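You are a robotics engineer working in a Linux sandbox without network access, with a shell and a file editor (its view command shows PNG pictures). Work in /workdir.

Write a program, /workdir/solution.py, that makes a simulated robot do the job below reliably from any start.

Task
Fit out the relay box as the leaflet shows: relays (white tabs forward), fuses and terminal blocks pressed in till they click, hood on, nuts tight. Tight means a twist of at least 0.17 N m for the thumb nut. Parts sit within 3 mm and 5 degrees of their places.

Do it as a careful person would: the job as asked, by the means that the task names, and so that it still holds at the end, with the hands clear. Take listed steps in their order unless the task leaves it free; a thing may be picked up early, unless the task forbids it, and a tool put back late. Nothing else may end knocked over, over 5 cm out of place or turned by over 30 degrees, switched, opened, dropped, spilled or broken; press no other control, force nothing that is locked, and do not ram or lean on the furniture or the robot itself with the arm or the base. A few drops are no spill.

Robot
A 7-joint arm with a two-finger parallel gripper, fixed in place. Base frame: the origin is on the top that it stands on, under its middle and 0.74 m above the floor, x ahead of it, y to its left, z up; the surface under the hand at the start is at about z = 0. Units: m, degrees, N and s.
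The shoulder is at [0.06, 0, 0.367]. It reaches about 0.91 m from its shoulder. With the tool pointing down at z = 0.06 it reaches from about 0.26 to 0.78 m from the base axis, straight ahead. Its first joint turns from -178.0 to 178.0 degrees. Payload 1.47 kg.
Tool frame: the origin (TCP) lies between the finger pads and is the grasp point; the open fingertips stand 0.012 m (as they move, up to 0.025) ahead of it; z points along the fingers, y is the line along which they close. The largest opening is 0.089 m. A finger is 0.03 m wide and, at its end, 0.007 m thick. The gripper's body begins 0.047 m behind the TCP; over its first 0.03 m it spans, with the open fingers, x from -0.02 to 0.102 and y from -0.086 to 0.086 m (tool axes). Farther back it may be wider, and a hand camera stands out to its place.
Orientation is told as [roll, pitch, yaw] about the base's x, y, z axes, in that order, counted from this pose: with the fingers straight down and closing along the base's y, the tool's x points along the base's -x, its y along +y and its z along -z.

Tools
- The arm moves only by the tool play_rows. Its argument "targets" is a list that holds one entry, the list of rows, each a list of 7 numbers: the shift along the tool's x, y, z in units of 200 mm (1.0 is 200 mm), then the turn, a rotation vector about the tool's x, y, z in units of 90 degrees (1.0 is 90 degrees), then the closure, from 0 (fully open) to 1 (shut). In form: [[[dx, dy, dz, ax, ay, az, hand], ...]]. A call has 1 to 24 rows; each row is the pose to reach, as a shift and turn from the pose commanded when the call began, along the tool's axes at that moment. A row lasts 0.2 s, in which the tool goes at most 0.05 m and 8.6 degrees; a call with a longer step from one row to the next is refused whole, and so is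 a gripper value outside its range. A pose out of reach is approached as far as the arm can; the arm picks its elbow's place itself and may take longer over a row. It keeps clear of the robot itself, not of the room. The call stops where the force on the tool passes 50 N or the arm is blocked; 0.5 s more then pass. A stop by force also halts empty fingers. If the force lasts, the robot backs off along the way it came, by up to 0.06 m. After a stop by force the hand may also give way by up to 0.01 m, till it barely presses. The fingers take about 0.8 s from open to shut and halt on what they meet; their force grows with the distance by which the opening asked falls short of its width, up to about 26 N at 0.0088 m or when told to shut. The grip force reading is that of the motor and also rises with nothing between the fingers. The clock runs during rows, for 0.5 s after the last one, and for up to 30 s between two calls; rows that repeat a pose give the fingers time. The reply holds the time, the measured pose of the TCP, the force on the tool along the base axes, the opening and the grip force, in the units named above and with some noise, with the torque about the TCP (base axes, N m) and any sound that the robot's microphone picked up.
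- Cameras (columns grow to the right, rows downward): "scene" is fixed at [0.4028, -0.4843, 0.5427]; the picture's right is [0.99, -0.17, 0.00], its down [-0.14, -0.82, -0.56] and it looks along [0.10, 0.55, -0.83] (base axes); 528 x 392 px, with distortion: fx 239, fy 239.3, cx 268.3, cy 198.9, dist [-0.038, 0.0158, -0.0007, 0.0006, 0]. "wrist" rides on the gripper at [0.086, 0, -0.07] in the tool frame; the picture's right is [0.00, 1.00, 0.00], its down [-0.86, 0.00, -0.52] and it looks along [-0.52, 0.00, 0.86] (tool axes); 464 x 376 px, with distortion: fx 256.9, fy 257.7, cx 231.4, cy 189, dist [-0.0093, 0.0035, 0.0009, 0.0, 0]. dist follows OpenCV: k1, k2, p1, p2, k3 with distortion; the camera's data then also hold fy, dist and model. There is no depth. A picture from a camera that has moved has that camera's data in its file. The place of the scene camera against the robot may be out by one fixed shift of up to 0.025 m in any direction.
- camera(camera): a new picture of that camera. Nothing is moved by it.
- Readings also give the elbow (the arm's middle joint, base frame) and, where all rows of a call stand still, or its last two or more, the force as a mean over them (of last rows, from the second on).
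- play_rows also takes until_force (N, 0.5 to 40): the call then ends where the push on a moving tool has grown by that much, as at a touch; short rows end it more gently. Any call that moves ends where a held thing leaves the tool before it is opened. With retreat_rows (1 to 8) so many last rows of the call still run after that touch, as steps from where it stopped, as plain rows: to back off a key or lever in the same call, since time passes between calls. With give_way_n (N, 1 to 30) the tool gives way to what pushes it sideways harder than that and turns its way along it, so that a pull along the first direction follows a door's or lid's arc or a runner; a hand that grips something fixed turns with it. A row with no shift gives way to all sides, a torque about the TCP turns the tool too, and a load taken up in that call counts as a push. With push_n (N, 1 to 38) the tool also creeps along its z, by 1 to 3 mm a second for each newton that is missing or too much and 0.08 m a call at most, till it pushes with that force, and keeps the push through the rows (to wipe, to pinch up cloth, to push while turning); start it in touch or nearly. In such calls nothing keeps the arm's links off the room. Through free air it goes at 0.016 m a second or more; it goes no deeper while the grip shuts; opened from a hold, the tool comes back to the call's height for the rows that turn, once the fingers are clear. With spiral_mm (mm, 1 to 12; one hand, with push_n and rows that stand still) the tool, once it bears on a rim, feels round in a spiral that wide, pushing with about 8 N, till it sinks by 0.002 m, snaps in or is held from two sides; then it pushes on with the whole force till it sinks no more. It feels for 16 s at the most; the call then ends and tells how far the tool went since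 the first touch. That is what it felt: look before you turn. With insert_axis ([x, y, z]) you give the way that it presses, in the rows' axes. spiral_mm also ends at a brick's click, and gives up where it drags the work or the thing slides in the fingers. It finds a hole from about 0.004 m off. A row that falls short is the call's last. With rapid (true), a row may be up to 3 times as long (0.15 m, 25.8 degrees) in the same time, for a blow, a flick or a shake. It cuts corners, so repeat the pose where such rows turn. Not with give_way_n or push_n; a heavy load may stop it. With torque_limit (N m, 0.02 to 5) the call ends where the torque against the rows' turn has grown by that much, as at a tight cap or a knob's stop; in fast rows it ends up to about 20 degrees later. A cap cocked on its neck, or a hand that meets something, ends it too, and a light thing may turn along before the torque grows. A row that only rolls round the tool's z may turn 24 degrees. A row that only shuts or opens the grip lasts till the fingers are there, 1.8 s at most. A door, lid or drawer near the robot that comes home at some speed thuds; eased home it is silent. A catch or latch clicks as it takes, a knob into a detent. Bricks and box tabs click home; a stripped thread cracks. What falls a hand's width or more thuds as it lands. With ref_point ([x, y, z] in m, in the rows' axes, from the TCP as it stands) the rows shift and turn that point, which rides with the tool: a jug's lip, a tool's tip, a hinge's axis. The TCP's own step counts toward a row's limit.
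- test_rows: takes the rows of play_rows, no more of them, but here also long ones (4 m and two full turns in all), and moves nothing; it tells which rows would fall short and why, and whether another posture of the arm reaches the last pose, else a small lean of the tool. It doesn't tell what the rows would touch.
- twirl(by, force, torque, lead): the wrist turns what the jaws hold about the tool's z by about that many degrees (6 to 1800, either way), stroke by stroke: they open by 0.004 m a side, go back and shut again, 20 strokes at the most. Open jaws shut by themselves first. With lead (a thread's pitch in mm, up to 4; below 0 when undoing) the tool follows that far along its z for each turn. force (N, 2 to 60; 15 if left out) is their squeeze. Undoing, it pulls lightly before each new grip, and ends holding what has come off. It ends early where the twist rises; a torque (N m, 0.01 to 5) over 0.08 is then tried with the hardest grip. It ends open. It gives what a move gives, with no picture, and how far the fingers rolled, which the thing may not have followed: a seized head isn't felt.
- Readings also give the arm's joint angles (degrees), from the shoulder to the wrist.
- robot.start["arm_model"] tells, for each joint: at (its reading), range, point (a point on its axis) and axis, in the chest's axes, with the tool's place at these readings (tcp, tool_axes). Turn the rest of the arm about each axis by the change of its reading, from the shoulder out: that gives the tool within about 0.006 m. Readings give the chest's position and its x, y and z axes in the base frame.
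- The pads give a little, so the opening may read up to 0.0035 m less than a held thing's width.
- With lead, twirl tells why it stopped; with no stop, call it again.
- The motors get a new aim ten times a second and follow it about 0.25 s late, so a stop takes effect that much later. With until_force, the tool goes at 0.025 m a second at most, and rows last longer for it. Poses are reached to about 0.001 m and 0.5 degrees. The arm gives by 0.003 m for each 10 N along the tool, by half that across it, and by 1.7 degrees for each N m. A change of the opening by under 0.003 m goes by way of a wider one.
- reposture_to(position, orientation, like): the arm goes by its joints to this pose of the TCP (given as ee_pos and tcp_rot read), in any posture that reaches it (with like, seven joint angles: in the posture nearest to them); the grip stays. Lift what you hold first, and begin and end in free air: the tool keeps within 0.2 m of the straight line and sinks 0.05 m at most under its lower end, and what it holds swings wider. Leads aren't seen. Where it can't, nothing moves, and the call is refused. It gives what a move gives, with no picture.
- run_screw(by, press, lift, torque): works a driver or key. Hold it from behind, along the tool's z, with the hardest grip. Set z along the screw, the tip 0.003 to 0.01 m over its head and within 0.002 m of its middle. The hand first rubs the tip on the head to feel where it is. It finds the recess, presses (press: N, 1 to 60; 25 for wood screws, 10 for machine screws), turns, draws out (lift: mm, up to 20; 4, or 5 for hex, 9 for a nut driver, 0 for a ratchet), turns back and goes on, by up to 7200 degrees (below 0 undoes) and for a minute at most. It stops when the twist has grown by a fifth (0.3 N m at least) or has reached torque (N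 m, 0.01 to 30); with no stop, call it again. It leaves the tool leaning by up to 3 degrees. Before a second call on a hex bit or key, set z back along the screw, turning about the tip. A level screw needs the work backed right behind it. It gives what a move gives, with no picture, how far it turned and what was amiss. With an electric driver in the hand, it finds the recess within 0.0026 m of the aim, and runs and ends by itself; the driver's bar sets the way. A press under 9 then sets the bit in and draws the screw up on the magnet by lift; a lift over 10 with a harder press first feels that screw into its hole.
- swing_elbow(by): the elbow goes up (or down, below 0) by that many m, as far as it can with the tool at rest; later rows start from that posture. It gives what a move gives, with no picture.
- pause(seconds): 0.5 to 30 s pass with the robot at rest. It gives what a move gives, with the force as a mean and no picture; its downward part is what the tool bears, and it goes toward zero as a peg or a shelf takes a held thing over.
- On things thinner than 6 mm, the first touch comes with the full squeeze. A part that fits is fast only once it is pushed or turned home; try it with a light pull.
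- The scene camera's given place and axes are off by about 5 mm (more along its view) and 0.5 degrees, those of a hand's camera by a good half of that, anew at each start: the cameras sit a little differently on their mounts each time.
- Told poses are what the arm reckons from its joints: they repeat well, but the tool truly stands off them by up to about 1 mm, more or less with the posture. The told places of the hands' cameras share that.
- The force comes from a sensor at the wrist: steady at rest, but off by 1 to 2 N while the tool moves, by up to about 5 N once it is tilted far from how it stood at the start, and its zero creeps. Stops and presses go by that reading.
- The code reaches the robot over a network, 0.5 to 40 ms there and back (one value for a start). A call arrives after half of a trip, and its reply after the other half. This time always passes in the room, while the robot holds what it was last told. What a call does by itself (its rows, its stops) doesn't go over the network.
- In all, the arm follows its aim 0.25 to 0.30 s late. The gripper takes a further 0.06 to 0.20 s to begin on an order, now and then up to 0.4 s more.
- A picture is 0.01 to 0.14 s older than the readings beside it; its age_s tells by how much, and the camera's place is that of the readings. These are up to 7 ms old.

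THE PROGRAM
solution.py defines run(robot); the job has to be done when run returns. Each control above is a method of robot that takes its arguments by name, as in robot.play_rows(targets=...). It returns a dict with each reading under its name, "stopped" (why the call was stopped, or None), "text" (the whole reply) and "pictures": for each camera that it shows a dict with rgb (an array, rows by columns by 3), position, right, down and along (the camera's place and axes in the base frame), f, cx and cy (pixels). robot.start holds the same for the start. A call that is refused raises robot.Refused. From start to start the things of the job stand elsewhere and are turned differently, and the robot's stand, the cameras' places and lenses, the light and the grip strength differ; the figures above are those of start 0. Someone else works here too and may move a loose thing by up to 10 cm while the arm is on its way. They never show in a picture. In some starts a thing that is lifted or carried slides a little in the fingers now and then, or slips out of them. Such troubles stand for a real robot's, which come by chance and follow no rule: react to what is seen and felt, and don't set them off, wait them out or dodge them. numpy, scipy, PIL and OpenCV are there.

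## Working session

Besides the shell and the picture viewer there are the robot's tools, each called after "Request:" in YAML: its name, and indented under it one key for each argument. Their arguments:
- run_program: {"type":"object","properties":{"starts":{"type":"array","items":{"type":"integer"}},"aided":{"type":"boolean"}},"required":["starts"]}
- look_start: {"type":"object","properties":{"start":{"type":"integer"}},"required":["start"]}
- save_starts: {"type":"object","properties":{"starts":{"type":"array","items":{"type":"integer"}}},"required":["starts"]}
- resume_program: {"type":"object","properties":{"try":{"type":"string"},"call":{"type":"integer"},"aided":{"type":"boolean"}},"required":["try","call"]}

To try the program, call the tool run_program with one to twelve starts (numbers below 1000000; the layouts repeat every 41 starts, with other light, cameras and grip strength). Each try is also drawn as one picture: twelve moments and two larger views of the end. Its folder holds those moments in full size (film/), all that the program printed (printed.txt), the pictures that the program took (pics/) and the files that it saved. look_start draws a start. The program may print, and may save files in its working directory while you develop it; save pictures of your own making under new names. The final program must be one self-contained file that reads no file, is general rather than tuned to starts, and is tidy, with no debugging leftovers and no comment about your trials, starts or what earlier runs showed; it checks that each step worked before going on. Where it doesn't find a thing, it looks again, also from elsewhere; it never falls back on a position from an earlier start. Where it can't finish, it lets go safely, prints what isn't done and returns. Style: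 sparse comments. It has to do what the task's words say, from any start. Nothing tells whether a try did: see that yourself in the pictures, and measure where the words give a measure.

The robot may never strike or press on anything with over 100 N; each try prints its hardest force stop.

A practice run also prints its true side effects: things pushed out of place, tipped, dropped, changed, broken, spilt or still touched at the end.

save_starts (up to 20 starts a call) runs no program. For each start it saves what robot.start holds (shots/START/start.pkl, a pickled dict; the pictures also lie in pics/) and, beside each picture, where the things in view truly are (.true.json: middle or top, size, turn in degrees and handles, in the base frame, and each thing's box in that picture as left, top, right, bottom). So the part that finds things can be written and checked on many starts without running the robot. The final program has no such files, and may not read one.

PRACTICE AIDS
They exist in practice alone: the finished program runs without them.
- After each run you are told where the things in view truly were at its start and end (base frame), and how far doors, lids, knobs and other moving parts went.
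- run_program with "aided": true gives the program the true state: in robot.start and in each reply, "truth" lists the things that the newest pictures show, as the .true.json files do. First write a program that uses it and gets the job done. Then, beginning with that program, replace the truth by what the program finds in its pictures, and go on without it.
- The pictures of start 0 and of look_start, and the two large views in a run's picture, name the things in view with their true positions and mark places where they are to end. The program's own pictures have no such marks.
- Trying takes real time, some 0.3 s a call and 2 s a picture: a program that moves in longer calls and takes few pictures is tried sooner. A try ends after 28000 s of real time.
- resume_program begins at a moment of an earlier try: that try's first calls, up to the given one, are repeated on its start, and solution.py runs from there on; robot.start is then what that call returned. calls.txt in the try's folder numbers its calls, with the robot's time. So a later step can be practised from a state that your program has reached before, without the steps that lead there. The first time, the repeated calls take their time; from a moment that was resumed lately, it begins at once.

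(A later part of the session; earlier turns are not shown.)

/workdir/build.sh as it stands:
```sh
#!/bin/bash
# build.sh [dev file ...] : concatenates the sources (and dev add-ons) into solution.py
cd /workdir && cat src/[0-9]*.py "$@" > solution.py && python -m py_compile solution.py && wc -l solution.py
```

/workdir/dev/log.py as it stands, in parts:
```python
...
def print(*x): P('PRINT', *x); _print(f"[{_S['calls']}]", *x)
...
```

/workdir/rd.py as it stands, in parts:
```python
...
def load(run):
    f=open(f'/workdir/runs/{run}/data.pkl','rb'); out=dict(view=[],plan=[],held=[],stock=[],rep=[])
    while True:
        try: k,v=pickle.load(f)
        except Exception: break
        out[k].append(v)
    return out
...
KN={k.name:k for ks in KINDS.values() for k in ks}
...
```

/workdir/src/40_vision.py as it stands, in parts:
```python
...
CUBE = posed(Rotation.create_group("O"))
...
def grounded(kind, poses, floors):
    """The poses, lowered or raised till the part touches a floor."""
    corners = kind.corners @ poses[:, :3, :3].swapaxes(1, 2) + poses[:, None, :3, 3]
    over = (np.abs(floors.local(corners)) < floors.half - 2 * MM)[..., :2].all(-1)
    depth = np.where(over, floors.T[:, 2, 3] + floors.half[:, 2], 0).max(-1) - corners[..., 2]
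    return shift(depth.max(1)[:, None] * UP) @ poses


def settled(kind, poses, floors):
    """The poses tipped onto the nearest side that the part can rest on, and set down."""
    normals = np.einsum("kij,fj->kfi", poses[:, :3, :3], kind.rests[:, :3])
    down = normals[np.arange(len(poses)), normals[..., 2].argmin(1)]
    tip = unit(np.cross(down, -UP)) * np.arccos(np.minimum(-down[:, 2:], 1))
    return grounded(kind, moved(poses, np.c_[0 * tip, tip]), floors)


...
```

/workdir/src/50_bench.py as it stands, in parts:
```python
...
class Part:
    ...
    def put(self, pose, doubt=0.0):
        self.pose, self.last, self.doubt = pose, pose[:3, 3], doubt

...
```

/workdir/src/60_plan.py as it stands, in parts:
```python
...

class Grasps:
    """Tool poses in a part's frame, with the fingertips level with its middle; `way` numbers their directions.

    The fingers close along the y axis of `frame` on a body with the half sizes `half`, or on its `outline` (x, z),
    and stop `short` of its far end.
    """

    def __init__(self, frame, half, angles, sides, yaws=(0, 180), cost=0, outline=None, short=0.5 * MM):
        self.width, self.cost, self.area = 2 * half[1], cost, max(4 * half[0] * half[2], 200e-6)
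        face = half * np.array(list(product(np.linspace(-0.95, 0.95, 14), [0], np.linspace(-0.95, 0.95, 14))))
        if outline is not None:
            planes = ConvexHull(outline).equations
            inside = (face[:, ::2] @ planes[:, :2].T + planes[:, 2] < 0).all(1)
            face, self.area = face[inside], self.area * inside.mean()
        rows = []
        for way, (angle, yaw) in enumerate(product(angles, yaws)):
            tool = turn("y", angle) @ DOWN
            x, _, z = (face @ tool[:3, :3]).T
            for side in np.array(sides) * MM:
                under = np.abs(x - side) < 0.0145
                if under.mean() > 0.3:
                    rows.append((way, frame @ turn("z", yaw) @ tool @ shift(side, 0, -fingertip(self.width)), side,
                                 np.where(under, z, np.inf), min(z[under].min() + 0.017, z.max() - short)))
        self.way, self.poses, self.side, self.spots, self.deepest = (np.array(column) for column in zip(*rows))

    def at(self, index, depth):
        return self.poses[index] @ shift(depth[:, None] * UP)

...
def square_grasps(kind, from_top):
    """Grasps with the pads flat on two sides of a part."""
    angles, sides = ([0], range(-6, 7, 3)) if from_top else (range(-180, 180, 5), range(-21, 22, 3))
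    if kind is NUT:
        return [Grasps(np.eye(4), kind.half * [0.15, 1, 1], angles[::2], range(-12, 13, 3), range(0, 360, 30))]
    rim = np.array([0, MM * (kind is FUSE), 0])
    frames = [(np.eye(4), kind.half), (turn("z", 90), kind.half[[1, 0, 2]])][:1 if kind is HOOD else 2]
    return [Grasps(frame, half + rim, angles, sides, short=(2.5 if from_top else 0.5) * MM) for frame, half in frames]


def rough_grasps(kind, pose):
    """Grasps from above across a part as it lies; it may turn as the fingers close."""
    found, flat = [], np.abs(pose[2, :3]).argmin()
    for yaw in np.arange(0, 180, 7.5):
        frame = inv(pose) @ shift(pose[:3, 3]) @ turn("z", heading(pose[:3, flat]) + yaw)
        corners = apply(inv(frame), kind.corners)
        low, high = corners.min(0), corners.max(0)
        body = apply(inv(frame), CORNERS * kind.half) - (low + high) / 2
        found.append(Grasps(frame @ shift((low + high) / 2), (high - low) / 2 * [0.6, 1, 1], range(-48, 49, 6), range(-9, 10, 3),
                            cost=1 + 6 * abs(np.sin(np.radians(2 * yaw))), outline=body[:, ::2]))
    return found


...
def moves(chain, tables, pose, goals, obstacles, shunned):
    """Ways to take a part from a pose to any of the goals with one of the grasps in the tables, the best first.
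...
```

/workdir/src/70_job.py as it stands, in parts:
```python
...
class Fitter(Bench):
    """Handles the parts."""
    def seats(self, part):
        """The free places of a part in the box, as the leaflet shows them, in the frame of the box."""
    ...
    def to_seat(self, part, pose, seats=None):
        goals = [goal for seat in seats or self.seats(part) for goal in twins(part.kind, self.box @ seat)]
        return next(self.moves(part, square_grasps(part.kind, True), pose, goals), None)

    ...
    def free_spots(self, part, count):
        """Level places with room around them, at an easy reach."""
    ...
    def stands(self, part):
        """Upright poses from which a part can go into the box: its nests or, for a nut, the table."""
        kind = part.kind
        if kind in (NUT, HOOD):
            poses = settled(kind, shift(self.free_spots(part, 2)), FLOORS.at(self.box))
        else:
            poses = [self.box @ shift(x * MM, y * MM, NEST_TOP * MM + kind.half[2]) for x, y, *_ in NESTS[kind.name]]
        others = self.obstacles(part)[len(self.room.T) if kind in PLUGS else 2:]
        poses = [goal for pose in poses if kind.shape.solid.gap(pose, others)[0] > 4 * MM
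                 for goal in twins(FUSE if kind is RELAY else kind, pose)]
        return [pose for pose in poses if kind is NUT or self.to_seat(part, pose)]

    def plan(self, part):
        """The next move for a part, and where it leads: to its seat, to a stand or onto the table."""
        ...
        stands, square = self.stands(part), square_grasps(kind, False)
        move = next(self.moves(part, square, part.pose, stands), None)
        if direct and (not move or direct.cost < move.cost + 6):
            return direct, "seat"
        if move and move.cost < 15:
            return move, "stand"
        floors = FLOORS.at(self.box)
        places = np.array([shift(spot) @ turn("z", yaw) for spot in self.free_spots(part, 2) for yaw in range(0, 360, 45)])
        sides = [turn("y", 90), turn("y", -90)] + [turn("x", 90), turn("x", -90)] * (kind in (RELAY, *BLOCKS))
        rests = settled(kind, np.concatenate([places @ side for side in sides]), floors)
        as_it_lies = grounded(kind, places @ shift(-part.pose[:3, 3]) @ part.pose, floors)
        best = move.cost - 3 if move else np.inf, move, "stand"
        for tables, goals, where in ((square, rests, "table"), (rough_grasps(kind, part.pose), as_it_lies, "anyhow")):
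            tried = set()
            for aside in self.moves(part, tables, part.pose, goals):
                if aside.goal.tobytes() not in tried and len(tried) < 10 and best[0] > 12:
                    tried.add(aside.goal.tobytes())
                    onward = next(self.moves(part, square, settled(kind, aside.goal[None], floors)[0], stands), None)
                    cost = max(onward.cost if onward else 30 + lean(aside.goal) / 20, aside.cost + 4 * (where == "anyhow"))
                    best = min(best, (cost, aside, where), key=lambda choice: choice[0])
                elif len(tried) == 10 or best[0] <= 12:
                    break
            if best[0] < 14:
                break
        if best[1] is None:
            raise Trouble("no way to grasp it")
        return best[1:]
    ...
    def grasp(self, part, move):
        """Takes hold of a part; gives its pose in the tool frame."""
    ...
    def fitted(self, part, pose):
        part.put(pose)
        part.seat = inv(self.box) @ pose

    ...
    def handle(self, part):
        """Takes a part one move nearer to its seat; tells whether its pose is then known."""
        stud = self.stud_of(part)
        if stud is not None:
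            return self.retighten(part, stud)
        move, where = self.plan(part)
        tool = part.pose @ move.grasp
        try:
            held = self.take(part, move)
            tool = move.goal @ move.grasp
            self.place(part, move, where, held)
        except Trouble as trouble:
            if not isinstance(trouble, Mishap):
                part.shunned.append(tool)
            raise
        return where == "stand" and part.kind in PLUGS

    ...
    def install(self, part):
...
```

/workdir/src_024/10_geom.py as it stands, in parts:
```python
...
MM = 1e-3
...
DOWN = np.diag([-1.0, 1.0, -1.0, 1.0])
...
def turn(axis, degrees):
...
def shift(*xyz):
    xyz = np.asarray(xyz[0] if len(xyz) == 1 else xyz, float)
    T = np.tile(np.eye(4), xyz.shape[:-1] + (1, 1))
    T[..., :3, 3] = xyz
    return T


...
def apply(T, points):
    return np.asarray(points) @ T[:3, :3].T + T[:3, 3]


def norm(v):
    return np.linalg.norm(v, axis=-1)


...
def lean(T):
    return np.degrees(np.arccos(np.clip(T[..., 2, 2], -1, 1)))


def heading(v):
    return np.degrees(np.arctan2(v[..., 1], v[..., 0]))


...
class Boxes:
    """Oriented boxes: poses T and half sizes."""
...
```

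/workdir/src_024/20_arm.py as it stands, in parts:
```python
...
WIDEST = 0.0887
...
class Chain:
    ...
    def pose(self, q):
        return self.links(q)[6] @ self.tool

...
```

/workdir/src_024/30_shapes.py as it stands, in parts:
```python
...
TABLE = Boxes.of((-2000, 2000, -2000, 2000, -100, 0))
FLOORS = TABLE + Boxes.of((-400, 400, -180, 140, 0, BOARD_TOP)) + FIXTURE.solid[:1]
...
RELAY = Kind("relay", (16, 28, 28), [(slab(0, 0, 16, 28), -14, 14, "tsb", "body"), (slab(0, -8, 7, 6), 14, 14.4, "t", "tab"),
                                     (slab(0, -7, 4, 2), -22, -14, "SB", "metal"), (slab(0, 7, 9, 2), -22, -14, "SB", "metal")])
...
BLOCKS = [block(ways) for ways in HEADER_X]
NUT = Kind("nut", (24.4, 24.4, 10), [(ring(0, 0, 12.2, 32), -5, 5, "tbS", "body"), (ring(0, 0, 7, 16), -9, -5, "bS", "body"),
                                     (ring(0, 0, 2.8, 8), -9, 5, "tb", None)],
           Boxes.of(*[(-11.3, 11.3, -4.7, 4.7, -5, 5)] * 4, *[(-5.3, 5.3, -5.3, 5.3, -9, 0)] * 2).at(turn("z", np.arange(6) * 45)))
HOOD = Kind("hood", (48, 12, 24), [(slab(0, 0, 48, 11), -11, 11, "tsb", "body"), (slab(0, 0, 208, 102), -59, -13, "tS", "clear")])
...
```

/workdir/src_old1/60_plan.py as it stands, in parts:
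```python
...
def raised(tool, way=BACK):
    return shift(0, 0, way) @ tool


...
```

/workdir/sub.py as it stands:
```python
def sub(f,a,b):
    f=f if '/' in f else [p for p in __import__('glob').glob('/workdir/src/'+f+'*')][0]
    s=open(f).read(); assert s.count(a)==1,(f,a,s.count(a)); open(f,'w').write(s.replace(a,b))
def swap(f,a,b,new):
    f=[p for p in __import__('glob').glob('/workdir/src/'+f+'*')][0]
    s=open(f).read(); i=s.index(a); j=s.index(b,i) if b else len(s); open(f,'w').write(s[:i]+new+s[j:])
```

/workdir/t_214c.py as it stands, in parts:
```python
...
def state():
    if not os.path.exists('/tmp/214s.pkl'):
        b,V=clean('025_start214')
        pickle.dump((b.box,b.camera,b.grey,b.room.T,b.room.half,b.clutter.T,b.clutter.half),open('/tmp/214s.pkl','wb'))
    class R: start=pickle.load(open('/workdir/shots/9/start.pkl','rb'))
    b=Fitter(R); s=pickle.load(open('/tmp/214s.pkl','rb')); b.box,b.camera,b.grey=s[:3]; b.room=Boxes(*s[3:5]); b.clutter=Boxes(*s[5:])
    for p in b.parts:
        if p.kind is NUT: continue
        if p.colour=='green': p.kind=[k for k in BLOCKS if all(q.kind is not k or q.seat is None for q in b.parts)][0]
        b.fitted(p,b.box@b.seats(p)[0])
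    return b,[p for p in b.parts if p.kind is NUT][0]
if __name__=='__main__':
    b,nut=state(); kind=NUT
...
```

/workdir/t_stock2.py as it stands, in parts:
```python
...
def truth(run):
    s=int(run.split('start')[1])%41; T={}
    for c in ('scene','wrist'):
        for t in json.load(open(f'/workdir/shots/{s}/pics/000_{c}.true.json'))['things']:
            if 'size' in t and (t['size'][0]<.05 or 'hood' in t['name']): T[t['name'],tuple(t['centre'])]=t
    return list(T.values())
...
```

```bash
cd /workdir; export OMP_NUM_THREADS=1 OPENBLAS_NUM_THREADS=1; python - <<'E'
from sub import *
sub('60','''class Grasps:''','''def unrolled(kind, pose):
    """The pose of a round part with its y axis level; that of any other as it is."""
    return pose @ turn("z", heading(pose[2, :3]) * (kind is NUT))


def sides(kind):
    """Turns that lay a part on a side. A nut that comes from its head is let go short of its rim, and tips onto it."""
    if kind is NUT:
        return [turn("y", 100), turn("y", -100)]
    return [turn("y", 90), turn("y", -90)] + [turn("x", 90), turn("x", -90)] * (kind in (RELAY, *BLOCKS))


class Grasps:''')
sub('70','''        sides = [turn("y", 90), turn("y", -90)] + [turn("x", 90), turn("x", -90)] * (kind in (RELAY, *BLOCKS))
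        rests = settled(kind, np.concatenate([places @ side for side in sides]), floors)
''','''        rests = np.concatenate([places @ side for side in sides(kind)])
        rests = raised(grounded(kind, rests, floors), 2 * MM) if kind is NUT else settled(kind, rests, floors)
''')
sub('70','''                    onward = next(self.moves(part, square, settled(kind, aside.goal[None], floors)[0], stands), None)
''','''                    rest = unrolled(kind, settled(kind, aside.goal[None], floors)[0])
                    onward = next(self.moves(part, square, rest, stands), None)
''')
sub('70','''        move, where = self.plan(part)
''','''        part.pose = unrolled(part.kind, part.pose)
        move, where = self.plan(part)
''')
E
sed -i 's/def __init__(self, frame, half, angles, sides, yaws/def __init__(self, frame, half, angles, offsets, yaws/; s/for side in np.array(sides) \* MM/for side in np.array(offsets) * MM/; s/    angles, sides = (\[0\]/    angles, offsets = ([0]/; s/Grasps(frame, half + rim, angles, sides, short/Grasps(frame, half + rim, angles, offsets, short/' src/60_plan.py; grep -n "sides\|offsets" src/60_plan.py
cat > t_conv.py <<'E'
from t_214c import *
from multiprocessing import Pool
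def stable(kind):
    P=settled(kind,shift(.45,0,.05)@np.concatenate([CUBE]),TABLE); out=[]
    for T in P:
        if not any(abs(T[2,2]-U[2,2])<.02 and (kind is NUT or abs(abs(T[2,0])-abs(U[2,0]))<.02) for U in out): out.append(T)
    return out
def one(job):
    name,k,xy,yaw=job
    b,nut=state(); kind=KN[name]
    part=[p for p in b.parts if p.kind is kind][0]; part.seat=None
    if kind is not NUT and kind is not HOOD: b.parts[0].pose=None; b.parts[0].seat=None
    T=shift(*xy,0)@turn('z',yaw)@shift(-.45,0,0)@stable(kind)[k]
    if kind is NUT: T=T@turn('z',13)
    floors=FLOORS.at(b.box); T=grounded(kind,T[None],floors)[0]
    out=f'{name} {xy} y{yaw} up{T[2,:3].round(1)}:'; t=time.time()
    for n in range(7):
        part.put(unrolled(kind,T),.0005)
        try: m,w=b.plan(part)
        except Trouble as e: out+=' TROUBLE'; break
        out+=f' {w}{m.cost:.0f}({lean(part.pose@m.grasp@DOWN):.0f}/{lean(m.goal@m.grasp@DOWN):.0f})'
        if w=='seat': break
        T=m.goal if w=='stand' else settled(kind,m.goal[None],floors)[0]
    else: out+=' LOOP'
    return out+f' {time.time()-t:.0f}s'
if __name__=='__main__':
    names=[int(a) if a.isdigit() else a for a in sys.argv[1:]]
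    jobs=[(n,k,xy,yaw) for n in names for k in range(len(stable(KN[n]))) for xy,yaw in (((.35,.22),20),((.5,.02),110),((.08,.38),230),((.66,.2),300))]
    for o in Pool(2).imap(one,jobs): print(o,flush=True)
E
python t_conv.py nut; cat a.txt
```

```text
18:def sides(kind):
32:    def __init__(self, frame, half, angles, offsets, yaws=(0, 180), cost=0, outline=None, short=0.5 * MM):
43:            for side in np.array(offsets) * MM:
82:    """Grasps with the pads flat on two sides of a part."""
83:    angles, offsets = ([0], range(-6, 7, 3)) if from_top else (range(-180, 180, 5), range(-21, 22, 3))
88:    return [Grasps(frame, half + rim, angles, offsets, short=(2.5 if from_top else 0.5) * MM) for frame, half in frames]
nut (0.35, 0.22) y20 up[ 0.  0. -1.]: table10(50/30) stand12(30/60) seat6(0/0) 5s
nut (0.5, 0.02) y110 up[ 0.  0. -1.]: table8(50/30) stand11(60/30) seat6(0/0) 4s
nut (0.08, 0.38) y230 up[ 0.  0. -1.]: table11(50/30) stand11(30/60) seat6(0/0) 5s
nut (0.66, 0.2) y300 up[ 0.  0. -1.]: table10(50/30) stand11(60/30) seat6(0/0) 4s
nut (0.35, 0.22) y20 up[0. 0. 1.]: seat6(0/0) 1s
nut (0.5, 0.02) y110 up[0. 0. 1.]: seat6(0/0) 1s
nut (0.08, 0.38) y230 up[0. 0. 1.]: seat6(0/0) 1s
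nut (0.66, 0.2) y300 up[0. 0. 1.]: seat6(0/0) 1s
nut (0.35, 0.22) y20 up[0.3 0.9 0. ]: table6(20/10) stand11(60/30) seat6(0/0) 8s
nut (0.5, 0.02) y110 up[0.3 0.9 0. ]: stand11(30/60) seat6(0/0) 2s
nut (0.08, 0.38) y230 up[0.3 0.9 0. ]: table7(10/20) stand11(30/60) seat6(0/0) 5s
nut (0.66, 0.2) y300 up[0.3 0.9 0. ]: stand12(30/60) seat6(0/0) 1s
020_start100 60s n16 T15 
020_start104 48s n15 T15 
020_start111 63s n15 T15 
020_start112 60s n15 T15 
020_start117 51s n16 T15 
020_start118 48s n15 T15 
020_start121 42s n16 T15 
020_start122 39s n15 T15 
020_start96 48s n19 T15 | white fuse e36 [  -6.23 -180.71   21.54]
020_start99 46s n16 T15 
024_start164 49s n15 T15 
024_start169 45s n16 T15 
024_start172 55s n15 T15 
024_start175 50s n15 T15 
```

```bash
cd /workdir; export OMP_NUM_THREADS=1 OPENBLAS_NUM_THREADS=1; python - <<'E'
from sub import *
sub('70','''        """Upright poses from which a part can go into the box: its nests or, for a nut, the table."""
        kind = part.kind
        if kind in (NUT, HOOD):
            poses = settled(kind, shift(self.free_spots(part, 2)), FLOORS.at(self.box))
''','''        """Poses from which a part can go into the box: in its nests or, for a nut, on the table.

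        A nut that comes from its rim is let go leaning, and rights itself.
        """
        kind, floors = part.kind, FLOORS.at(self.box)
        if kind in (NUT, HOOD):
            poses = settled(kind, shift(self.free_spots(part, 2)), floors)
''')
sub('70','''        return [pose for pose in poses if kind is NUT or self.to_seat(part, pose)]
''','''        if kind is NUT:
            return [grounded(kind, pose[None] @ turn("y", -20 * (lean(part.pose) > 60)), floors)[0] for pose in poses]
        return [pose for pose in poses if self.to_seat(part, pose)]
''')
E
python t_conv.py nut
python - <<'E'
import pickle,numpy as np
s=pickle.load(open('/tmp/214s.pkl','rb')); st=pickle.load(open('/workdir/shots/9/start.pkl','rb'))
L=lambda a: repr(np.array(a).tolist())
open('/workdir/dev/flip.py','w').write(f'''

_run0 = run
def run(robot):
    robot.start["arm_model"] = {st["arm_model"]!r}
    robot.start.setdefault("chest position", {list(st["chest position"])!r})
    _run0(robot)
def _flip(b):
    b.box, b.camera, b.grey = np.array({L(s[0])}), np.array({L(s[1])}), np.array({L(s[2])})
    b.room = Boxes(np.array({L(s[3])}), np.array({L(s[4])})); b.clutter = Boxes(np.array({L(s[5])}), np.array({L(s[6])}))
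    _S['n'] = 20
    for p in b.parts:
        if p.kind is NUT: continue
        if p.colour == 'green': p.kind = [k for k in BLOCKS if all(q.kind is not k or q.seat is None for q in b.parts)][0]
        b.fitted(p, b.box @ b.seats(p)[0])
    nut = [p for p in b.parts if p.kind is NUT][0]
    nut.put(shift(*_AT, .005) @ turn('x', 180), .003)
    b.install(nut)
_AT = (.4, .04)
Fitter.work = _flip
''')
E
./build.sh dev/log.py dev/flip.py; sed -n 505,545p runs/025_start214/calls.txt | grep camera
```

```text
nut (0.35, 0.22) y20 up[ 0.  0. -1.]: table10(50/30) stand6(30/40) seat6(20/0) 6s
nut (0.5, 0.02) y110 up[ 0.  0. -1.]: table8(50/30) stand7(30/40) seat7(20/0) 4s
nut (0.08, 0.38) y230 up[ 0.  0. -1.]: table10(50/30) stand11(10/60) seat6(20/0) 4s
nut (0.66, 0.2) y300 up[ 0.  0. -1.]: table10(50/30) stand6(30/40) seat7(20/0) 4s
nut (0.35, 0.22) y20 up[0. 0. 1.]: seat6(0/0) 1s
nut (0.5, 0.02) y110 up[0. 0. 1.]: seat6(0/0) 1s
nut (0.08, 0.38) y230 up[0. 0. 1.]: seat6(0/0) 1s
nut (0.66, 0.2) y300 up[0. 0. 1.]: seat6(0/0) 1s
nut (0.35, 0.22) y20 up[0.3 0.9 0. ]: stand9(30/40) seat6(20/0) 2s
nut (0.5, 0.02) y110 up[0.3 0.9 0. ]: stand6(30/40) seat6(20/0) 2s
nut (0.08, 0.38) y230 up[0.3 0.9 0. ]: stand8(20/50) seat6(20/0) 2s
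nut (0.66, 0.2) y300 up[0.3 0.9 0. ]: stand7(30/40) seat6(20/0) 1s
1933 solution.py
506 842.5 s camera
519 862.3 s camera
522 866.1 s camera
527 886.2 s camera
540 905.7 s camera
543 909.3 s camera
```

```bash
cd /workdir; export OMP_NUM_THREADS=1 OPENBLAS_NUM_THREADS=1; nohup python t_conv.py relay fuse 3 6 hood > b.txt 2>&1 &
```

```text
(no output)
```

Request:
resume_program:
  try: "runs/025_start214"
  call: 522

```text
start 214: the program ran to its end; ended at 1155 s after 90 calls; force stops 0; side effects: none; picture: runs/026_start214/film.png
truly, at the start (base frame, m): clear hood middle [0.075, 0.365, 0.044], turned 0.0 degrees; blue relay middle [0.522, 0.255, 0.026], turned -95.0 degrees; orange relay middle [0.337, 0.229, 0.026], turned -88.0 degrees; orange relay middle [0.454, 0.191, 0.026], turned -178.0 degrees; blue relay middle [0.482, 0.105, 0.018], turned -80.0 degrees; red fuse middle [0.407, 0.174, 0.013], turned 126.0 degrees; yellow fuse middle [0.695, 0.294, 0.013], turned 36.0 degrees; purple fuse middle [0.624, 0.261, 0.013], turned 148.0 degrees; white fuse middle [0.602, 0.497, 0.008], turned -110.0 degrees; six-way terminal block middle [0.509, 0.2, 0.021], turned -135.0 degrees; three-way terminal block middle [0.221, 0.465, 0.021], turned 22.0 degrees; five-way terminal block middle [0.307, 0.46, 0.021], turned 25.0 degrees; four-way terminal block middle [0.345, 0.185, 0.021], turned 3.0 degrees; thumb nut middle [0.103, 0.461, 0.015], turned 24.0 degrees; thumb nut middle [0.286, 0.153, 0.011], turned -94.0 degrees
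truly, at the end (base frame, m): clear hood middle [0.321, 0.357, 0.063], turned 0.0 degrees; blue relay middle [0.267, 0.383, 0.047], turned 0.0 degrees; orange relay middle [0.303, 0.383, 0.047], turned 0.0 degrees; orange relay middle [0.339, 0.383, 0.047], turned 0.0 degrees; blue relay middle [0.375, 0.383, 0.047], turned 0.0 degrees; red fuse middle [0.266, 0.337, 0.044], turned 0.0 degrees; yellow fuse middle [0.302, 0.337, 0.044], turned 0.0 degrees; purple fuse middle [0.338, 0.337, 0.044], turned 0.0 degrees; white fuse middle [0.374, 0.337, 0.044], turned 180.0 degrees; six-way terminal block middle [0.245, 0.287, 0.042], turned 180.0 degrees; three-way terminal block middle [0.298, 0.287, 0.042], turned 0.0 degrees; five-way terminal block middle [0.349, 0.287, 0.042], turned 0.0 degrees; four-way terminal block middle [0.4, 0.286, 0.042], turned 0.0 degrees; thumb nut middle [0.103, 0.461, 0.015], turned 24.0 degrees; thumb nut middle [0.407, 0.356, 0.082], turned 76.0 degrees; relay box base middle [0.32, 0.34, 0.047], turned 0.0 degrees
[90] Not fitted: black nut
```

```bash
cd /workdir; grep -v "  pic" runs/026_start214/log.txt | cut -c1-190 | head -70; echo; cat a.txt | tail -22; cat b.txt
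```

```text
[6 874s]   locate black nut q0.00 [  83.1 -298.5   12.4] lean 90 2 from 8
[6 874s]   locate black nut q0.76 [ 180.6 -320.6    5.3] lean 180 2 from 5
[10 880s]   locate black nut q0.76 [ 180.6 -320.4    4.9] lean 180 2 from 0
[10 880s] PLAN black nut table c8 w24+8 tilt 50/30 [ 180.6 -320.4    4.9] -> [ 180.  -320.    14.9]
[15 888s]   shown black nut 0.95 s0.68 [ 0.2  0.2  0.  -0.  -0.  -0. ]
[17 891s]      play_rows {'until_force': 4} [ 169.4 -317.5   29.8] F [ 0.9  0.  -0.1] w32.4    
[19 894s]      play_rows {'until_force': 7} [ 153.1 -314.7   66.6] F [ 0.9  0.1 -0.7] w24.3    
[19 894s]   took w24.3 [ 0.2  0.   0.2 -0.   0.1  0. ]
[23 901s]   in hand [0. 0. 0. 0. 0. 0.] w24.3
[25 904s]      play_rows {'until_force': 3} [ 196.3 -335.6   34.5] F [ 0.9  0.2 -0.1] w24.3    
[26 906s]      play_rows {'until_force': 2} [ 196.2 -335.8   29.5] F [ 0.3 -0.2  0.5] w24.3 stopped in row 6: the force on the tool changed by as much as was asked; th   
[35 917s]   locate black nut q0.77 [ 181.9 -321.6   12.6] lean 90 2 from 3
[35 917s] PLAN black nut stand c7 w24+8 tilt 40/30 [ 181.9 -321.6   12.6] -> [ 180.  -320.    10.9]
[39 924s]   shown black nut 0.98 s0.72 [ 0.1 -0.1  0.  -0.  -0.   0. ]
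[41 927s]      play_rows {'until_force': 4} [ 172.3 -311.1   30.6] F [ 0.6  0.5 -0.1] w32.1    
[43 930s]      play_rows {'until_force': 7} [ 161.4 -301.    67.9] F [ 0.5 -0.1 -0.5] w24.0    
[43 930s]   took w24.0 [-0.7  0.   0.4 -0.   0.1 -0.1]
[57 962s]   in hand [0. 0. 0. 0. 0. 0.] w24.0
[59 965s]      play_rows {'until_force': 3} [ 179.9 -331.7   34.2] F [ 0.7 -0.6 -0.3] w24.0    
[60 967s]      play_rows {'until_force': 2} [ 180.2 -331.7   32.1] F [ 0.5 -0.2  0.1] w24.0 stopped in row 5: the force on the tool changed by as much as was asked; th   
[69 978s]   locate black nut q0.84 [ 180.1 -327.3    9. ] lean 0 2 from 8
[69 978s] PLAN black nut seat c6 w24+8 tilt 0/0 [ 180.1 -327.3    9. ] -> [87. 17. 84.]
[73 984s]   shown black nut 0.94 s0.71 [ 0.1 -0.1  0.  -0.   0.  -0. ]
[75 987s]      play_rows {'until_force': 4} [ 180.1 -327.3   29.4] F [0.5 0.2 0. ] w32.7    
[77 990s]      play_rows {'until_force': 7} [ 179.8 -327.4   69. ] F [ 1.   0.3 -0.5] w24.3    
[77 990s]   took w24.3 [ 0.1  0.  -0.1  0.2  0.1 -0. ]
[80 994s]   in hand [0. 0. 0. 0. 0. 0.] w24.3
[82 998s]      play_rows {'until_force': 3} [ 87.2  16.9 119.1] F [0.9 0.2 0.2] w24.3    
[83 1000s]      play_rows {'until_force': 3} [ 87.4  16.4 110.4] F [1.3 0.2 0.2] w24.3 stopped in row 6: the force on the tool changed by as much as was asked; th   
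[84 1001s]      pause {'seconds': 0.8} [ 87.5  16.5 110.4] F [ 2.5 -1.7  0.6] w24.3    
[84 1001s]   proud 5.8 off [ 0.5 -0.5  5.8 -0.   0.2 -0.1]
[84 1001s]   proud 5.8 off [ 0.5 -0.5  5.8 -0.   0.2 -0.1]
[85 1064s]      twirl {'by': 1800, 'force': 15, 'torque': 0.25, 'lead': 1.0} [ 87.8  15.9 107.7] F [1.  0.1 0.3] w37.5    [1110.0, 7]
[86 1125s]      twirl {'by': 1800, 'force': 15, 'torque': 0.25, 'lead': 1.0} [ 87.7  15.5 105.2] F [ 0.8  0.2 -0.2] w37.5    [900.0, 6]
[87 1149s]      twirl {'by': 1800, 'force': 15, 'torque': 0.25, 'lead': 1.0} [ 88.   15.  105.3] F [1.  0.4 0. ] w37.5 the twist at the wrist rose to the torque asked for   [133.0, 3]
[90 1155s]      play_rows {'until_force': 8} [ 88.4  14.5 200.4] F [ 0.8  0.1 -0.2] w36.3    
[90 1155s] PRINT Not fitted: black nut
[90 1155s] END cpu 19 ['black nut']

020_start99 46s n16 T15 
024_start164 49s n15 T15 
024_start169 45s n16 T15 
024_start172 55s n15 T15 
024_start175 50s n15 T15 
024_start178 55s n16 T15 
024_start184 60s n16 T15 
024_start188 80s n15 T15 
024_start193 87s n15 T15 
024_start197 97s n15 T15 
024_start198 111s n17 T15 
024_start200 86s n15 T15 
024_start201 68s n15 T15 
hood true 22 [0.57 0.64 0.68 0.68 0.69 0.7 ] med 0.76 false 0 [-1]
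blue true 44 [0.55 0.62 0.62 0.63 0.66 0.67] med 0.75 false 0 [-1]
orange true 44 [0.65 0.65 0.7  0.71 0.72 0.73] med 0.79 false 8 [0.49 0.49 0.44 0.29 0.13 0.   0.   0.  ]
green true 88 [0.73 0.74 0.74 0.74 0.75 0.76] med 0.81 false 0 [-1]
red true 22 [0.67 0.69 0.71 0.72 0.74 0.75] med 0.77 false 0 [-1]
yellow true 22 [0.58 0.68 0.71 0.71 0.72 0.72] med 0.76 false 0 [-1]
purple true 22 [0.71 0.71 0.72 0.72 0.74 0.74] med 0.76 false 0 [-1]
black true 44 [0.59 0.62 0.68 0.69 0.69 0.7 ] med 0.75 false 0 [-1]
white true 22 [0.29 0.42 0.66 0.69 0.72 0.72] med 0.75 false 5 [ 0.38  0.36  0.3   0.02 -0.25 -1.  ]
relay (0.35, 0.22) y20 up[ 0.  0. -1.]: table6(45/45) stand8(45/45) seat7(0/0) 5s
relay (0.5, 0.02) y110 up[ 0.  0. -1.]: table5(50/40) stand9(50/40) seat4(0/0) 5s
relay (0.08, 0.38) y230 up[ 0.  0. -1.]: table8(50/40) stand8(45/45) seat5(0/0) 5s
relay (0.66, 0.2) y300 up[ 0.  0. -1.]: table6(50/40) stand9(50/40) seat5(0/0) 5s
relay (0.35, 0.22) y20 up[0. 0. 1.]: seat5(0/0) 0s
relay (0.5, 0.02) y110 up[0. 0. 1.]: seat5(0/0) 0s
relay (0.08, 0.38) y230 up[0. 0. 1.]: seat4(0/0) 0s
relay (0.66, 0.2) y300 up[0. 0. 1.]: seat6(0/0) 0s
relay (0.35, 0.22) y20 up[0. 1. 0.]: stand11(55/35) seat5(0/0) 1s
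relay (0.5, 0.02) y110 up[0. 1. 0.]: stand8(45/45) seat7(0/0) 1s
relay (0.08, 0.38) y230 up[0. 1. 0.]: stand10(30/60) seat6(0/0) 1s
relay (0.66, 0.2) y300 up[0. 1. 0.]: stand8(40/50) seat5(0/0) 1s
relay (0.35, 0.22) y20 up[1. 0. 0.]: stand9(45/45) seat5(0/0) 1s
relay (0.5, 0.02) y110 up[1. 0. 0.]: stand10(40/50) seat5(0/0) 1s
relay (0.08, 0.38) y230 up[1. 0. 0.]: table4(5/5) stand10(45/45) seat5(0/0) 5s
relay (0.66, 0.2) y300 up[1. 0. 0.]: stand9(50/40) seat7(0/0) 1s
fuse (0.35, 0.22) y20 up[ 0.  0. -1.]: table13(35/55) stand11(40/50) seat5(0/0) 10s
fuse (0.5, 0.02) y110 up[ 0.  0. -1.]: table12(35/55) stand12(40/50) seat5(0/0) 8s
fuse (0.08, 0.38) y230 up[ 0.  0. -1.]: anyhow6(6/6) table15(40/50) stand11(40/50) seat5(0/0) 44s
fuse (0.66, 0.2) y300 up[ 0.  0. -1.]: table13(35/55) stand12(40/50) seat5(0/0) 8s
fuse (0.35, 0.22) y20 up[0. 0. 1.]: seat4(0/0) 0s
fuse (0.5, 0.02) y110 up[0. 0. 1.]: seat5(0/0) 0s
fuse (0.08, 0.38) y230 up[0. 0. 1.]: seat4(0/0) 0s
fuse (0.66, 0.2) y300 up[0. 0. 1.]: seat5(0/0) 0s
fuse (0.35, 0.22) y20 up[0. 1. 0.]: stand11(55/35) seat4(0/0) 2s
fuse (0.5, 0.02) y110 up[0. 1. 0.]: stand8(40/50) seat5(0/0) 2s
fuse (0.08, 0.38) y230 up[0. 1. 0.]: stand11(40/50) seat5(0/0) 2s
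fuse (0.66, 0.2) y300 up[0. 1. 0.]: stand8(40/50) seat4(0/0) 2s
fuse (0.35, 0.22) y20 up[1. 0. 0.]: stand10(45/45) seat5(0/0) 2s
fuse (0.5, 0.02) y110 up[1. 0. 0.]: stand12(40/50) seat5(0/0) 2s
fuse (0.08, 0.38) y230 up[1. 0. 0.]: table5(5/5) stand12(45/45) seat5(0/0) 6s
fuse (0.66, 0.2) y300 up[1. 0. 0.]: stand13(55/35) seat4(0/0) 2s
3 (0.35, 0.22) y20 up[ 0.  0. -1.]: table13(30/60) stand10(50/40) seat5(0/0) 8s
3 (0.5, 0.02) y110 up[ 0.  0. -1.]: table12(30/60) stand11(50/40) seat5(0/0) 4s
/workdir/src/20_arm.py:17: RuntimeWarning: invalid value encountered in sqrt
  return np.sqrt(0.055 ** 2 - (width / 2 - 0.009) ** 2) - 0.030
3 (0.08, 0.38) y230 up[ 0.  0. -1.]: anyhow7(0/0) anyhow7(0/0) anyhow7(0/0) anyhow7(0/0) anyhow7(0/0) anyhow7(0/0) anyhow7(0/0) LOOP 138s
3 (0.66, 0.2) y300 up[ 0.  0. -1.]: table14(30/60) stand11(50/40) seat5(0/0) 25s
3 (0.35, 0.22) y20 up[0. 0. 1.]: seat5(0/0) 0s
3 (0.5, 0.02) y110 up[0. 0. 1.]: seat6(0/0) 0s
3 (0.08, 0.38) y230 up[0. 0. 1.]: seat6(0/0) 0s
3 (0.66, 0.2) y300 up[0. 0. 1.]: seat6(0/0) 0s
3 (0.35, 0.22) y20 up[0. 1. 0.]: stand15(55/35) seat5(0/0) 1s
3 (0.5, 0.02) y110 up[0. 1. 0.]: stand12(50/40) seat5(0/0) 1s
3 (0.08, 0.38) y230 up[0. 1. 0.]: table7(0/0) stand12(40/50) seat5(0/0) 5s
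3 (0.66, 0.2) y300 up[0. 1. 0.]: stand13(40/50) seat5(0/0) 1s
3 (0.35, 0.22) y20 up[1. 0. 0.]: stand11(55/35) seat5(0/0) 1s
3 (0.5, 0.02) y110 up[1. 0. 0.]: stand12(45/45) seat5(0/0) 1s
3 (0.08, 0.38) y230 up[1. 0. 0.]: table6(5/5) stand12(55/35) seat5(0/0) 4s
3 (0.66, 0.2) y300 up[1. 0. 0.]: stand9(55/35) seat5(0/0) 1s
6 (0.35, 0.22) y20 up[ 0.  0. -1.]: table7(40/50) stand8(40/50) seat5(0/0) 5s
6 (0.5, 0.02) y110 up[ 0.  0. -1.]: table7(40/50) stand8(40/50) seat5(0/0) 3s
6 (0.08, 0.38) y230 up[ 0.  0. -1.]: table11(30/60) stand9(40/50) seat5(0/0) 4s
6 (0.66, 0.2) y300 up[ 0.  0. -1.]: table8(35/55) stand9(35/55) seat5(0/0) 3s
6 (0.35, 0.22) y20 up[0. 0. 1.]: seat4(0/0) 0s
6 (0.5, 0.02) y110 up[0. 0. 1.]: seat5(0/0) 0s
6 (0.08, 0.38) y230 up[0. 0. 1.]: seat5(0/0) 0s
6 (0.66, 0.2) y300 up[0. 0. 1.]: seat5(0/0) 0s
6 (0.35, 0.22) y20 up[0. 1. 0.]: table6(0/0) stand10(50/40) seat5(0/0) 3s
6 (0.5, 0.02) y110 up[0. 1. 0.]: stand11(40/50) seat5(0/0) 1s
6 (0.08, 0.38) y230 up[0. 1. 0.]: table7(0/0) stand11(40/50) seat5(0/0) 4s
6 (0.66, 0.2) y300 up[0. 1. 0.]: stand12(50/40) seat5(0/0) 1s
6 (0.35, 0.22) y20 up[1. 0. 0.]: stand8(45/45) seat5(0/0) 1s
6 (0.5, 0.02) y110 up[1. 0. 0.]: stand8(40/50) seat5(0/0) 1s
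6 (0.08, 0.38) y230 up[1. 0. 0.]: table5(5/5) stand9(45/45) seat5(0/0) 3s
6 (0.66, 0.2) y300 up[1. 0. 0.]: stand8(60/30) seat5(0/0) 1s
hood (0.35, 0.22) y20 up[ 0.  0. -1.]: table6(35/55) stand5(45/45) seat5(0/0) 3s
hood (0.5, 0.02) y110 up[ 0.  0. -1.]: table6(35/55) stand5(45/45) seat5(0/0) 3s
hood (0.08, 0.38) y230 up[ 0.  0. -1.]: table8(35/55) stand5(45/45) seat5(0/0) 3s
hood (0.66, 0.2) y300 up[ 0.  0. -1.]: table7(35/55) stand7(35/55) seat4(0/0) 2s
hood (0.35, 0.22) y20 up[0. 0. 1.]: seat4(0/0) 0s
hood (0.5, 0.02) y110 up[0. 0. 1.]: seat5(0/0) 0s
hood (0.08, 0.38) y230 up[0. 0. 1.]: seat4(0/0) 0s
hood (0.66, 0.2) y300 up[0. 0. 1.]: seat5(0/0) 0s
hood (0.35, 0.22) y20 up[0. 1. 0.]: anyhow5(18/18) anyhow5(12/12) anyhow4(18/18) anyhow4(18/18) anyhow4(18/18) anyhow4(18/18) anyhow4(18/18) LOOP 50s
/workdir/src/20_arm.py:17: RuntimeWarning: invalid value encountered in sqrt
  return np.sqrt(0.055 ** 2 - (width / 2 - 0.009) ** 2) - 0.030
hood (0.5, 0.02) y110 up[0. 1. 0.]: anyhow4(6/6) anyhow4(6/6) anyhow4(6/6) anyhow4(6/6) anyhow4(6/6) anyhow4(6/6) anyhow4(6/6) LOOP 45s
hood (0.08, 0.38) y230 up[0. 1. 0.]: anyhow5(6/6) anyhow4(6/6) anyhow4(6/6) anyhow4(6/6) anyhow4(6/6) anyhow4(6/6) anyhow4(6/6) LOOP 31s
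hood (0.66, 0.2) y300 up[0. 1. 0.]: anyhow5(6/6) anyhow4(12/12) anyhow4(12/12) anyhow4(6/6) anyhow4(12/12) anyhow4(6/6) anyhow4(12/12) LOOP 25s
hood (0.35, 0.22) y20 up[1. 0. 0.]: stand7(45/45) seat5(0/0) 1s
hood (0.5, 0.02) y110 up[1. 0. 0.]: stand5(45/45) seat5(0/0) 1s
hood (0.08, 0.38) y230 up[1. 0. 0.]: table4(5/5) stand7(45/45) seat5(0/0) 2s
hood (0.66, 0.2) y300 up[1. 0. 0.]: stand6(50/40) seat5(0/0) 0s
```

```bash
cd /workdir; export OMP_NUM_THREADS=1 OPENBLAS_NUM_THREADS=1; python - <<'E'
import pickle,numpy as np
from t_stock2 import *
L=pickle.load(open('/tmp/stock2.pkl','rb'))
for l in L:
    if l[1]=='orange' and l[3]>=8:
        d=load(l[0]); box=d['stock'][0]['box']; p=apply(box,l[5]/1e3)
        t=min(truth(l[0]),key=lambda t:norm(np.array(t['centre'])-p))
        print(l[0],round(l[2],2),round(l[3]),l[4],l[5].round(),t['name'],round(norm(np.array(t['centre'])-p)*1e3))
E
diff src_024/40_vision.py src/40_vision.py; cat t_215.py
```

```text
020_start100 0.13 204 3 [ 218. -177.   19.] yellow fuse 5
020_start117 0.29 51 3 [331. -10.  14.] yellow fuse 4
020_start121 0.0 281 3 [364. -65.  31.] yellow fuse 18
020_start99 0.0 155 3 [382. -13.  31.] yellow fuse 19
024_start169 0.44 180 3 [ -33. -241.    7.] yellow fuse 8
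024_start184 0.0 213 3 [ 43. 123.  30.] yellow fuse 17
024_start198 0.49 302 3 [ 161. -177.   26.] yellow fuse 14
024_start198 0.49 302 3 [ 161. -177.   26.] yellow fuse 14
206,210d205
< def teal(view):
<     light, green, blue = view.tints.transpose(2, 0, 1)
<     return (green > 0.12) & (green < 0.55) & (blue > -0.04) & (blue < 0.22) & (light > 3.6)
< 
< 
213,219c208,217
<     maps = []
<     for view in views:
<         light, green, blue = view.tints.transpose(2, 0, 1)
<         table = (green < 0) & (blue < -0.1) & (light > 4.3)
<         maps.append(teal(view) - table.astype(np.float32))
<     outline = Pattern((0, 0, *BOARD[2:], 1.5), (0, 0, BOARD[2] + 80, BOARD[3] + 80, -0.5))
<     score, board = match(views, maps, np.eye(4), 1.1, 0.008, BOARD_TOP * MM, outline, np.arange(0, 180, 1.5))
---
>     outline = Pattern((0, 0, *BOARD[2:], 3.5), (0, 0, BOARD[2] + 80, BOARD[3] + 80, -2.5))
>     found = []
>     for cast in (0, -0.12, 0.12):
>         maps = []
>         for view in views:
>             light, green, blue = (view.tints - [0, cast, cast / 2]).transpose(2, 0, 1)
>             teal = ramp(green, 0.06, 0.14) * (green < 0.55) * (np.abs(blue - 0.09) < 0.16) * (light > 3.6)
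>             maps.append((2 * teal - 1).astype(np.float32))
>         found.append(match(views, maps, np.eye(4), 1.1, 0.008, BOARD_TOP * MM, outline, np.arange(0, 180, 1.5)))
>     score, board = max(found, key=lambda one: one[0])
259c257,260
<     """For each pixel, from -1 to 1: whether it shows a body of this colour, bare metal, or a white tab."""
---
>     """For each pixel, from -1 to 1: whether it shows a body of this colour, bare metal, or a white tab.
> 
>     A channel that is clipped may truly be brighter than it reads.
>     """
260a262
>     red, green, blue = clipped = ramp(view.image, 238, 252).transpose(2, 0, 1)
262c264
<     plain = np.maximum(ramp(np.hypot(a, b + 0.015), 0.12, 0.06), ramp(view.image.min(-1), 235, 248))
---
>     plain = ramp(np.hypot(a * (1 - np.where(a > 0, red, green)), (b + 0.015) * (1 - np.where(b > 0, green, blue))), 0.12, 0.06)
264a267,268
>         if colour in ("orange", "yellow"):
>             a = a - red * np.maximum(a - b / np.tan(np.radians(hue)), 0)
266c270
<         body = ramp(off, spread + 5, spread - 5) * ramp(chroma, least, least + 0.12)
---
>         body = ramp(off, spread + 5, spread - 5) * ramp(np.hypot(a, b), least, least + 0.12)
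268c272,273
<         body = np.maximum(body, 0.4 * ramp(chroma, 0.3, 0.15) * ramp(light, 0.5, 0.6))
---
>         glare = np.maximum(0.4 * ramp(light, 0.5, 0.6), 0.45 * np.median(clipped, 0))
>         body = np.maximum(body, glare * ramp(chroma, 0.3, 0.15))
from rd import *
b,V=clean('025_start215'); print(b.grey)
old=b.locate
def loc(p,v,c):
    r=old(p,v,c); print(p,round(r[0],2),r[2][:3,3]*1e3,lean(r[2]).round(),len(v),end=' | '); return r
b.locate=loc; b.spot(list(V.values())[1:10]); print()
p=b.parts[4]; p.pose=None
for calls in ((32,34),(34,36),(36,39),(32,34,36)): b.locate(p,[V[c] for c in calls],np.array([.411,-.253,.008]))
```

```bash
cd /workdir; export OMP_NUM_THREADS=1 OPENBLAS_NUM_THREADS=1; python - <<'E'
from sub import *
swap('60','def sides(kind):','class Grasps:','''def on_a_side(kind, pose, places, floors):
    """Poses in which a part is laid on a side. One that comes from its head is let go short of that, and tips over."""
    turns = list(product("yx" if kind in (RELAY, *BLOCKS) else "y", (1, -1)))
    if lean(pose) > 135:
        return raised(grounded(kind, np.concatenate([places @ turn(axis, 100 * way) for axis, way in turns]), floors), 2 * MM)
    return settled(kind, np.concatenate([places @ turn(axis, 90 * way) for axis, way in turns]), floors)


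''')
sub('70','''        rests = np.concatenate([places @ side for side in sides(kind)])
        rests = raised(grounded(kind, rests, floors), 2 * MM) if kind is NUT else settled(kind, rests, floors)
''','''        rests = on_a_side(kind, part.pose, places, floors)
''')
sub('60','''        found.append(Grasps(frame @ shift((low + high) / 2), (high - low) / 2 * [0.6, 1, 1], range(-48, 49, 6), range(-9, 10, 3),
                            cost=1 + 6 * abs(np.sin(np.radians(2 * yaw))), outline=body[:, ::2]))
''','''        if (high - low)[1] < WIDEST - 0.01:
            found.append(Grasps(frame @ shift((low + high) / 2), (high - low) / 2 * [0.6, 1, 1], range(-48, 49, 6),
                                range(-9, 10, 3), cost=1 + 6 * abs(np.sin(np.radians(2 * yaw))), outline=body[:, ::2]))
''')
E
sed -i "s/for k in range(len(stable(KN\[n\]))) for/for k in (range(len(stable(KN[n]))) if n=='nut' else [0]) for/" t_conv.py; timeout 550 python t_conv.py nut relay fuse 3 4 6
```

```text
nut (0.35, 0.22) y20 up[ 0.  0. -1.]: table10(50/30) stand6(30/40) seat6(20/0) 2s
nut (0.5, 0.02) y110 up[ 0.  0. -1.]: table8(50/30) stand7(30/40) seat7(20/0) 1s
nut (0.08, 0.38) y230 up[ 0.  0. -1.]: table10(50/30) stand11(10/60) seat6(20/0) 1s
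nut (0.66, 0.2) y300 up[ 0.  0. -1.]: table10(50/30) stand6(30/40) seat7(20/0) 1s
nut (0.35, 0.22) y20 up[0. 0. 1.]: seat6(0/0) 0s
nut (0.5, 0.02) y110 up[0. 0. 1.]: seat6(0/0) 0s
nut (0.08, 0.38) y230 up[0. 0. 1.]: seat6(0/0) 0s
nut (0.66, 0.2) y300 up[0. 0. 1.]: seat6(0/0) 0s
nut (0.35, 0.22) y20 up[0.3 0.9 0. ]: stand9(30/40) seat6(20/0) 1s
nut (0.5, 0.02) y110 up[0.3 0.9 0. ]: stand6(30/40) seat6(20/0) 1s
nut (0.08, 0.38) y230 up[0.3 0.9 0. ]: stand8(20/50) seat6(20/0) 1s
nut (0.66, 0.2) y300 up[0.3 0.9 0. ]: stand7(30/40) seat6(20/0) 1s
relay (0.35, 0.22) y20 up[ 0.  0. -1.]: table6(40/40) stand10(40/50) seat5(0/0) 2s
relay (0.5, 0.02) y110 up[ 0.  0. -1.]: table5(35/45) stand9(50/40) seat4(0/0) 2s
relay (0.08, 0.38) y230 up[ 0.  0. -1.]: table7(50/30) stand12(40/50) seat4(0/0) 1s
relay (0.66, 0.2) y300 up[ 0.  0. -1.]: table5(40/40) stand8(45/45) seat7(0/0) 1s
fuse (0.35, 0.22) y20 up[ 0.  0. -1.]: table8(35/45) stand11(40/50) seat5(0/0) 2s
fuse (0.5, 0.02) y110 up[ 0.  0. -1.]: table8(35/45) stand11(40/50) seat5(0/0) 1s
fuse (0.08, 0.38) y230 up[ 0.  0. -1.]: table11(25/55) stand11(40/50) seat5(0/0) 2s
fuse (0.66, 0.2) y300 up[ 0.  0. -1.]: table10(35/45) stand12(40/50) seat5(0/0) 2s
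3 (0.35, 0.22) y20 up[ 0.  0. -1.]: table8(30/50) stand12(45/45) seat5(0/0) 1s
3 (0.5, 0.02) y110 up[ 0.  0. -1.]: table8(40/40) stand11(50/40) seat5(0/0) 1s
3 (0.08, 0.38) y230 up[ 0.  0. -1.]: table10(25/55) stand12(45/45) seat5(0/0) 1s
3 (0.66, 0.2) y300 up[ 0.  0. -1.]: table9(30/50) stand11(50/40) seat5(0/0) 1s
4 (0.35, 0.22) y20 up[ 0.  0. -1.]: table7(35/45) stand9(40/50) seat5(0/0) 1s
4 (0.5, 0.02) y110 up[ 0.  0. -1.]: table7(35/45) stand10(40/50) seat5(0/0) 1s
4 (0.08, 0.38) y230 up[ 0.  0. -1.]: table9(30/50) stand9(40/50) seat5(0/0) 1s
4 (0.66, 0.2) y300 up[ 0.  0. -1.]: table7(35/45) stand11(35/55) seat5(0/0) 1s
6 (0.35, 0.22) y20 up[ 0.  0. -1.]: table6(30/50) stand8(40/50) seat5(0/0) 1s
6 (0.5, 0.02) y110 up[ 0.  0. -1.]: table6(30/50) stand7(40/50) seat5(0/0) 1s
6 (0.08, 0.38) y230 up[ 0.  0. -1.]: table7(30/50) stand8(40/50) seat5(0/0) 1s
6 (0.66, 0.2) y300 up[ 0.  0. -1.]: table7(30/50) stand9(35/55) seat5(0/0) 1s
```

```bash
cd /workdir; ./build.sh && cp solution.py keep_027_clean.py; python -m pyflakes solution.py 2>/dev/null | head; grep -c "_LOG\|_flip" solution.py
```

```text
1845 solution.py
0
```

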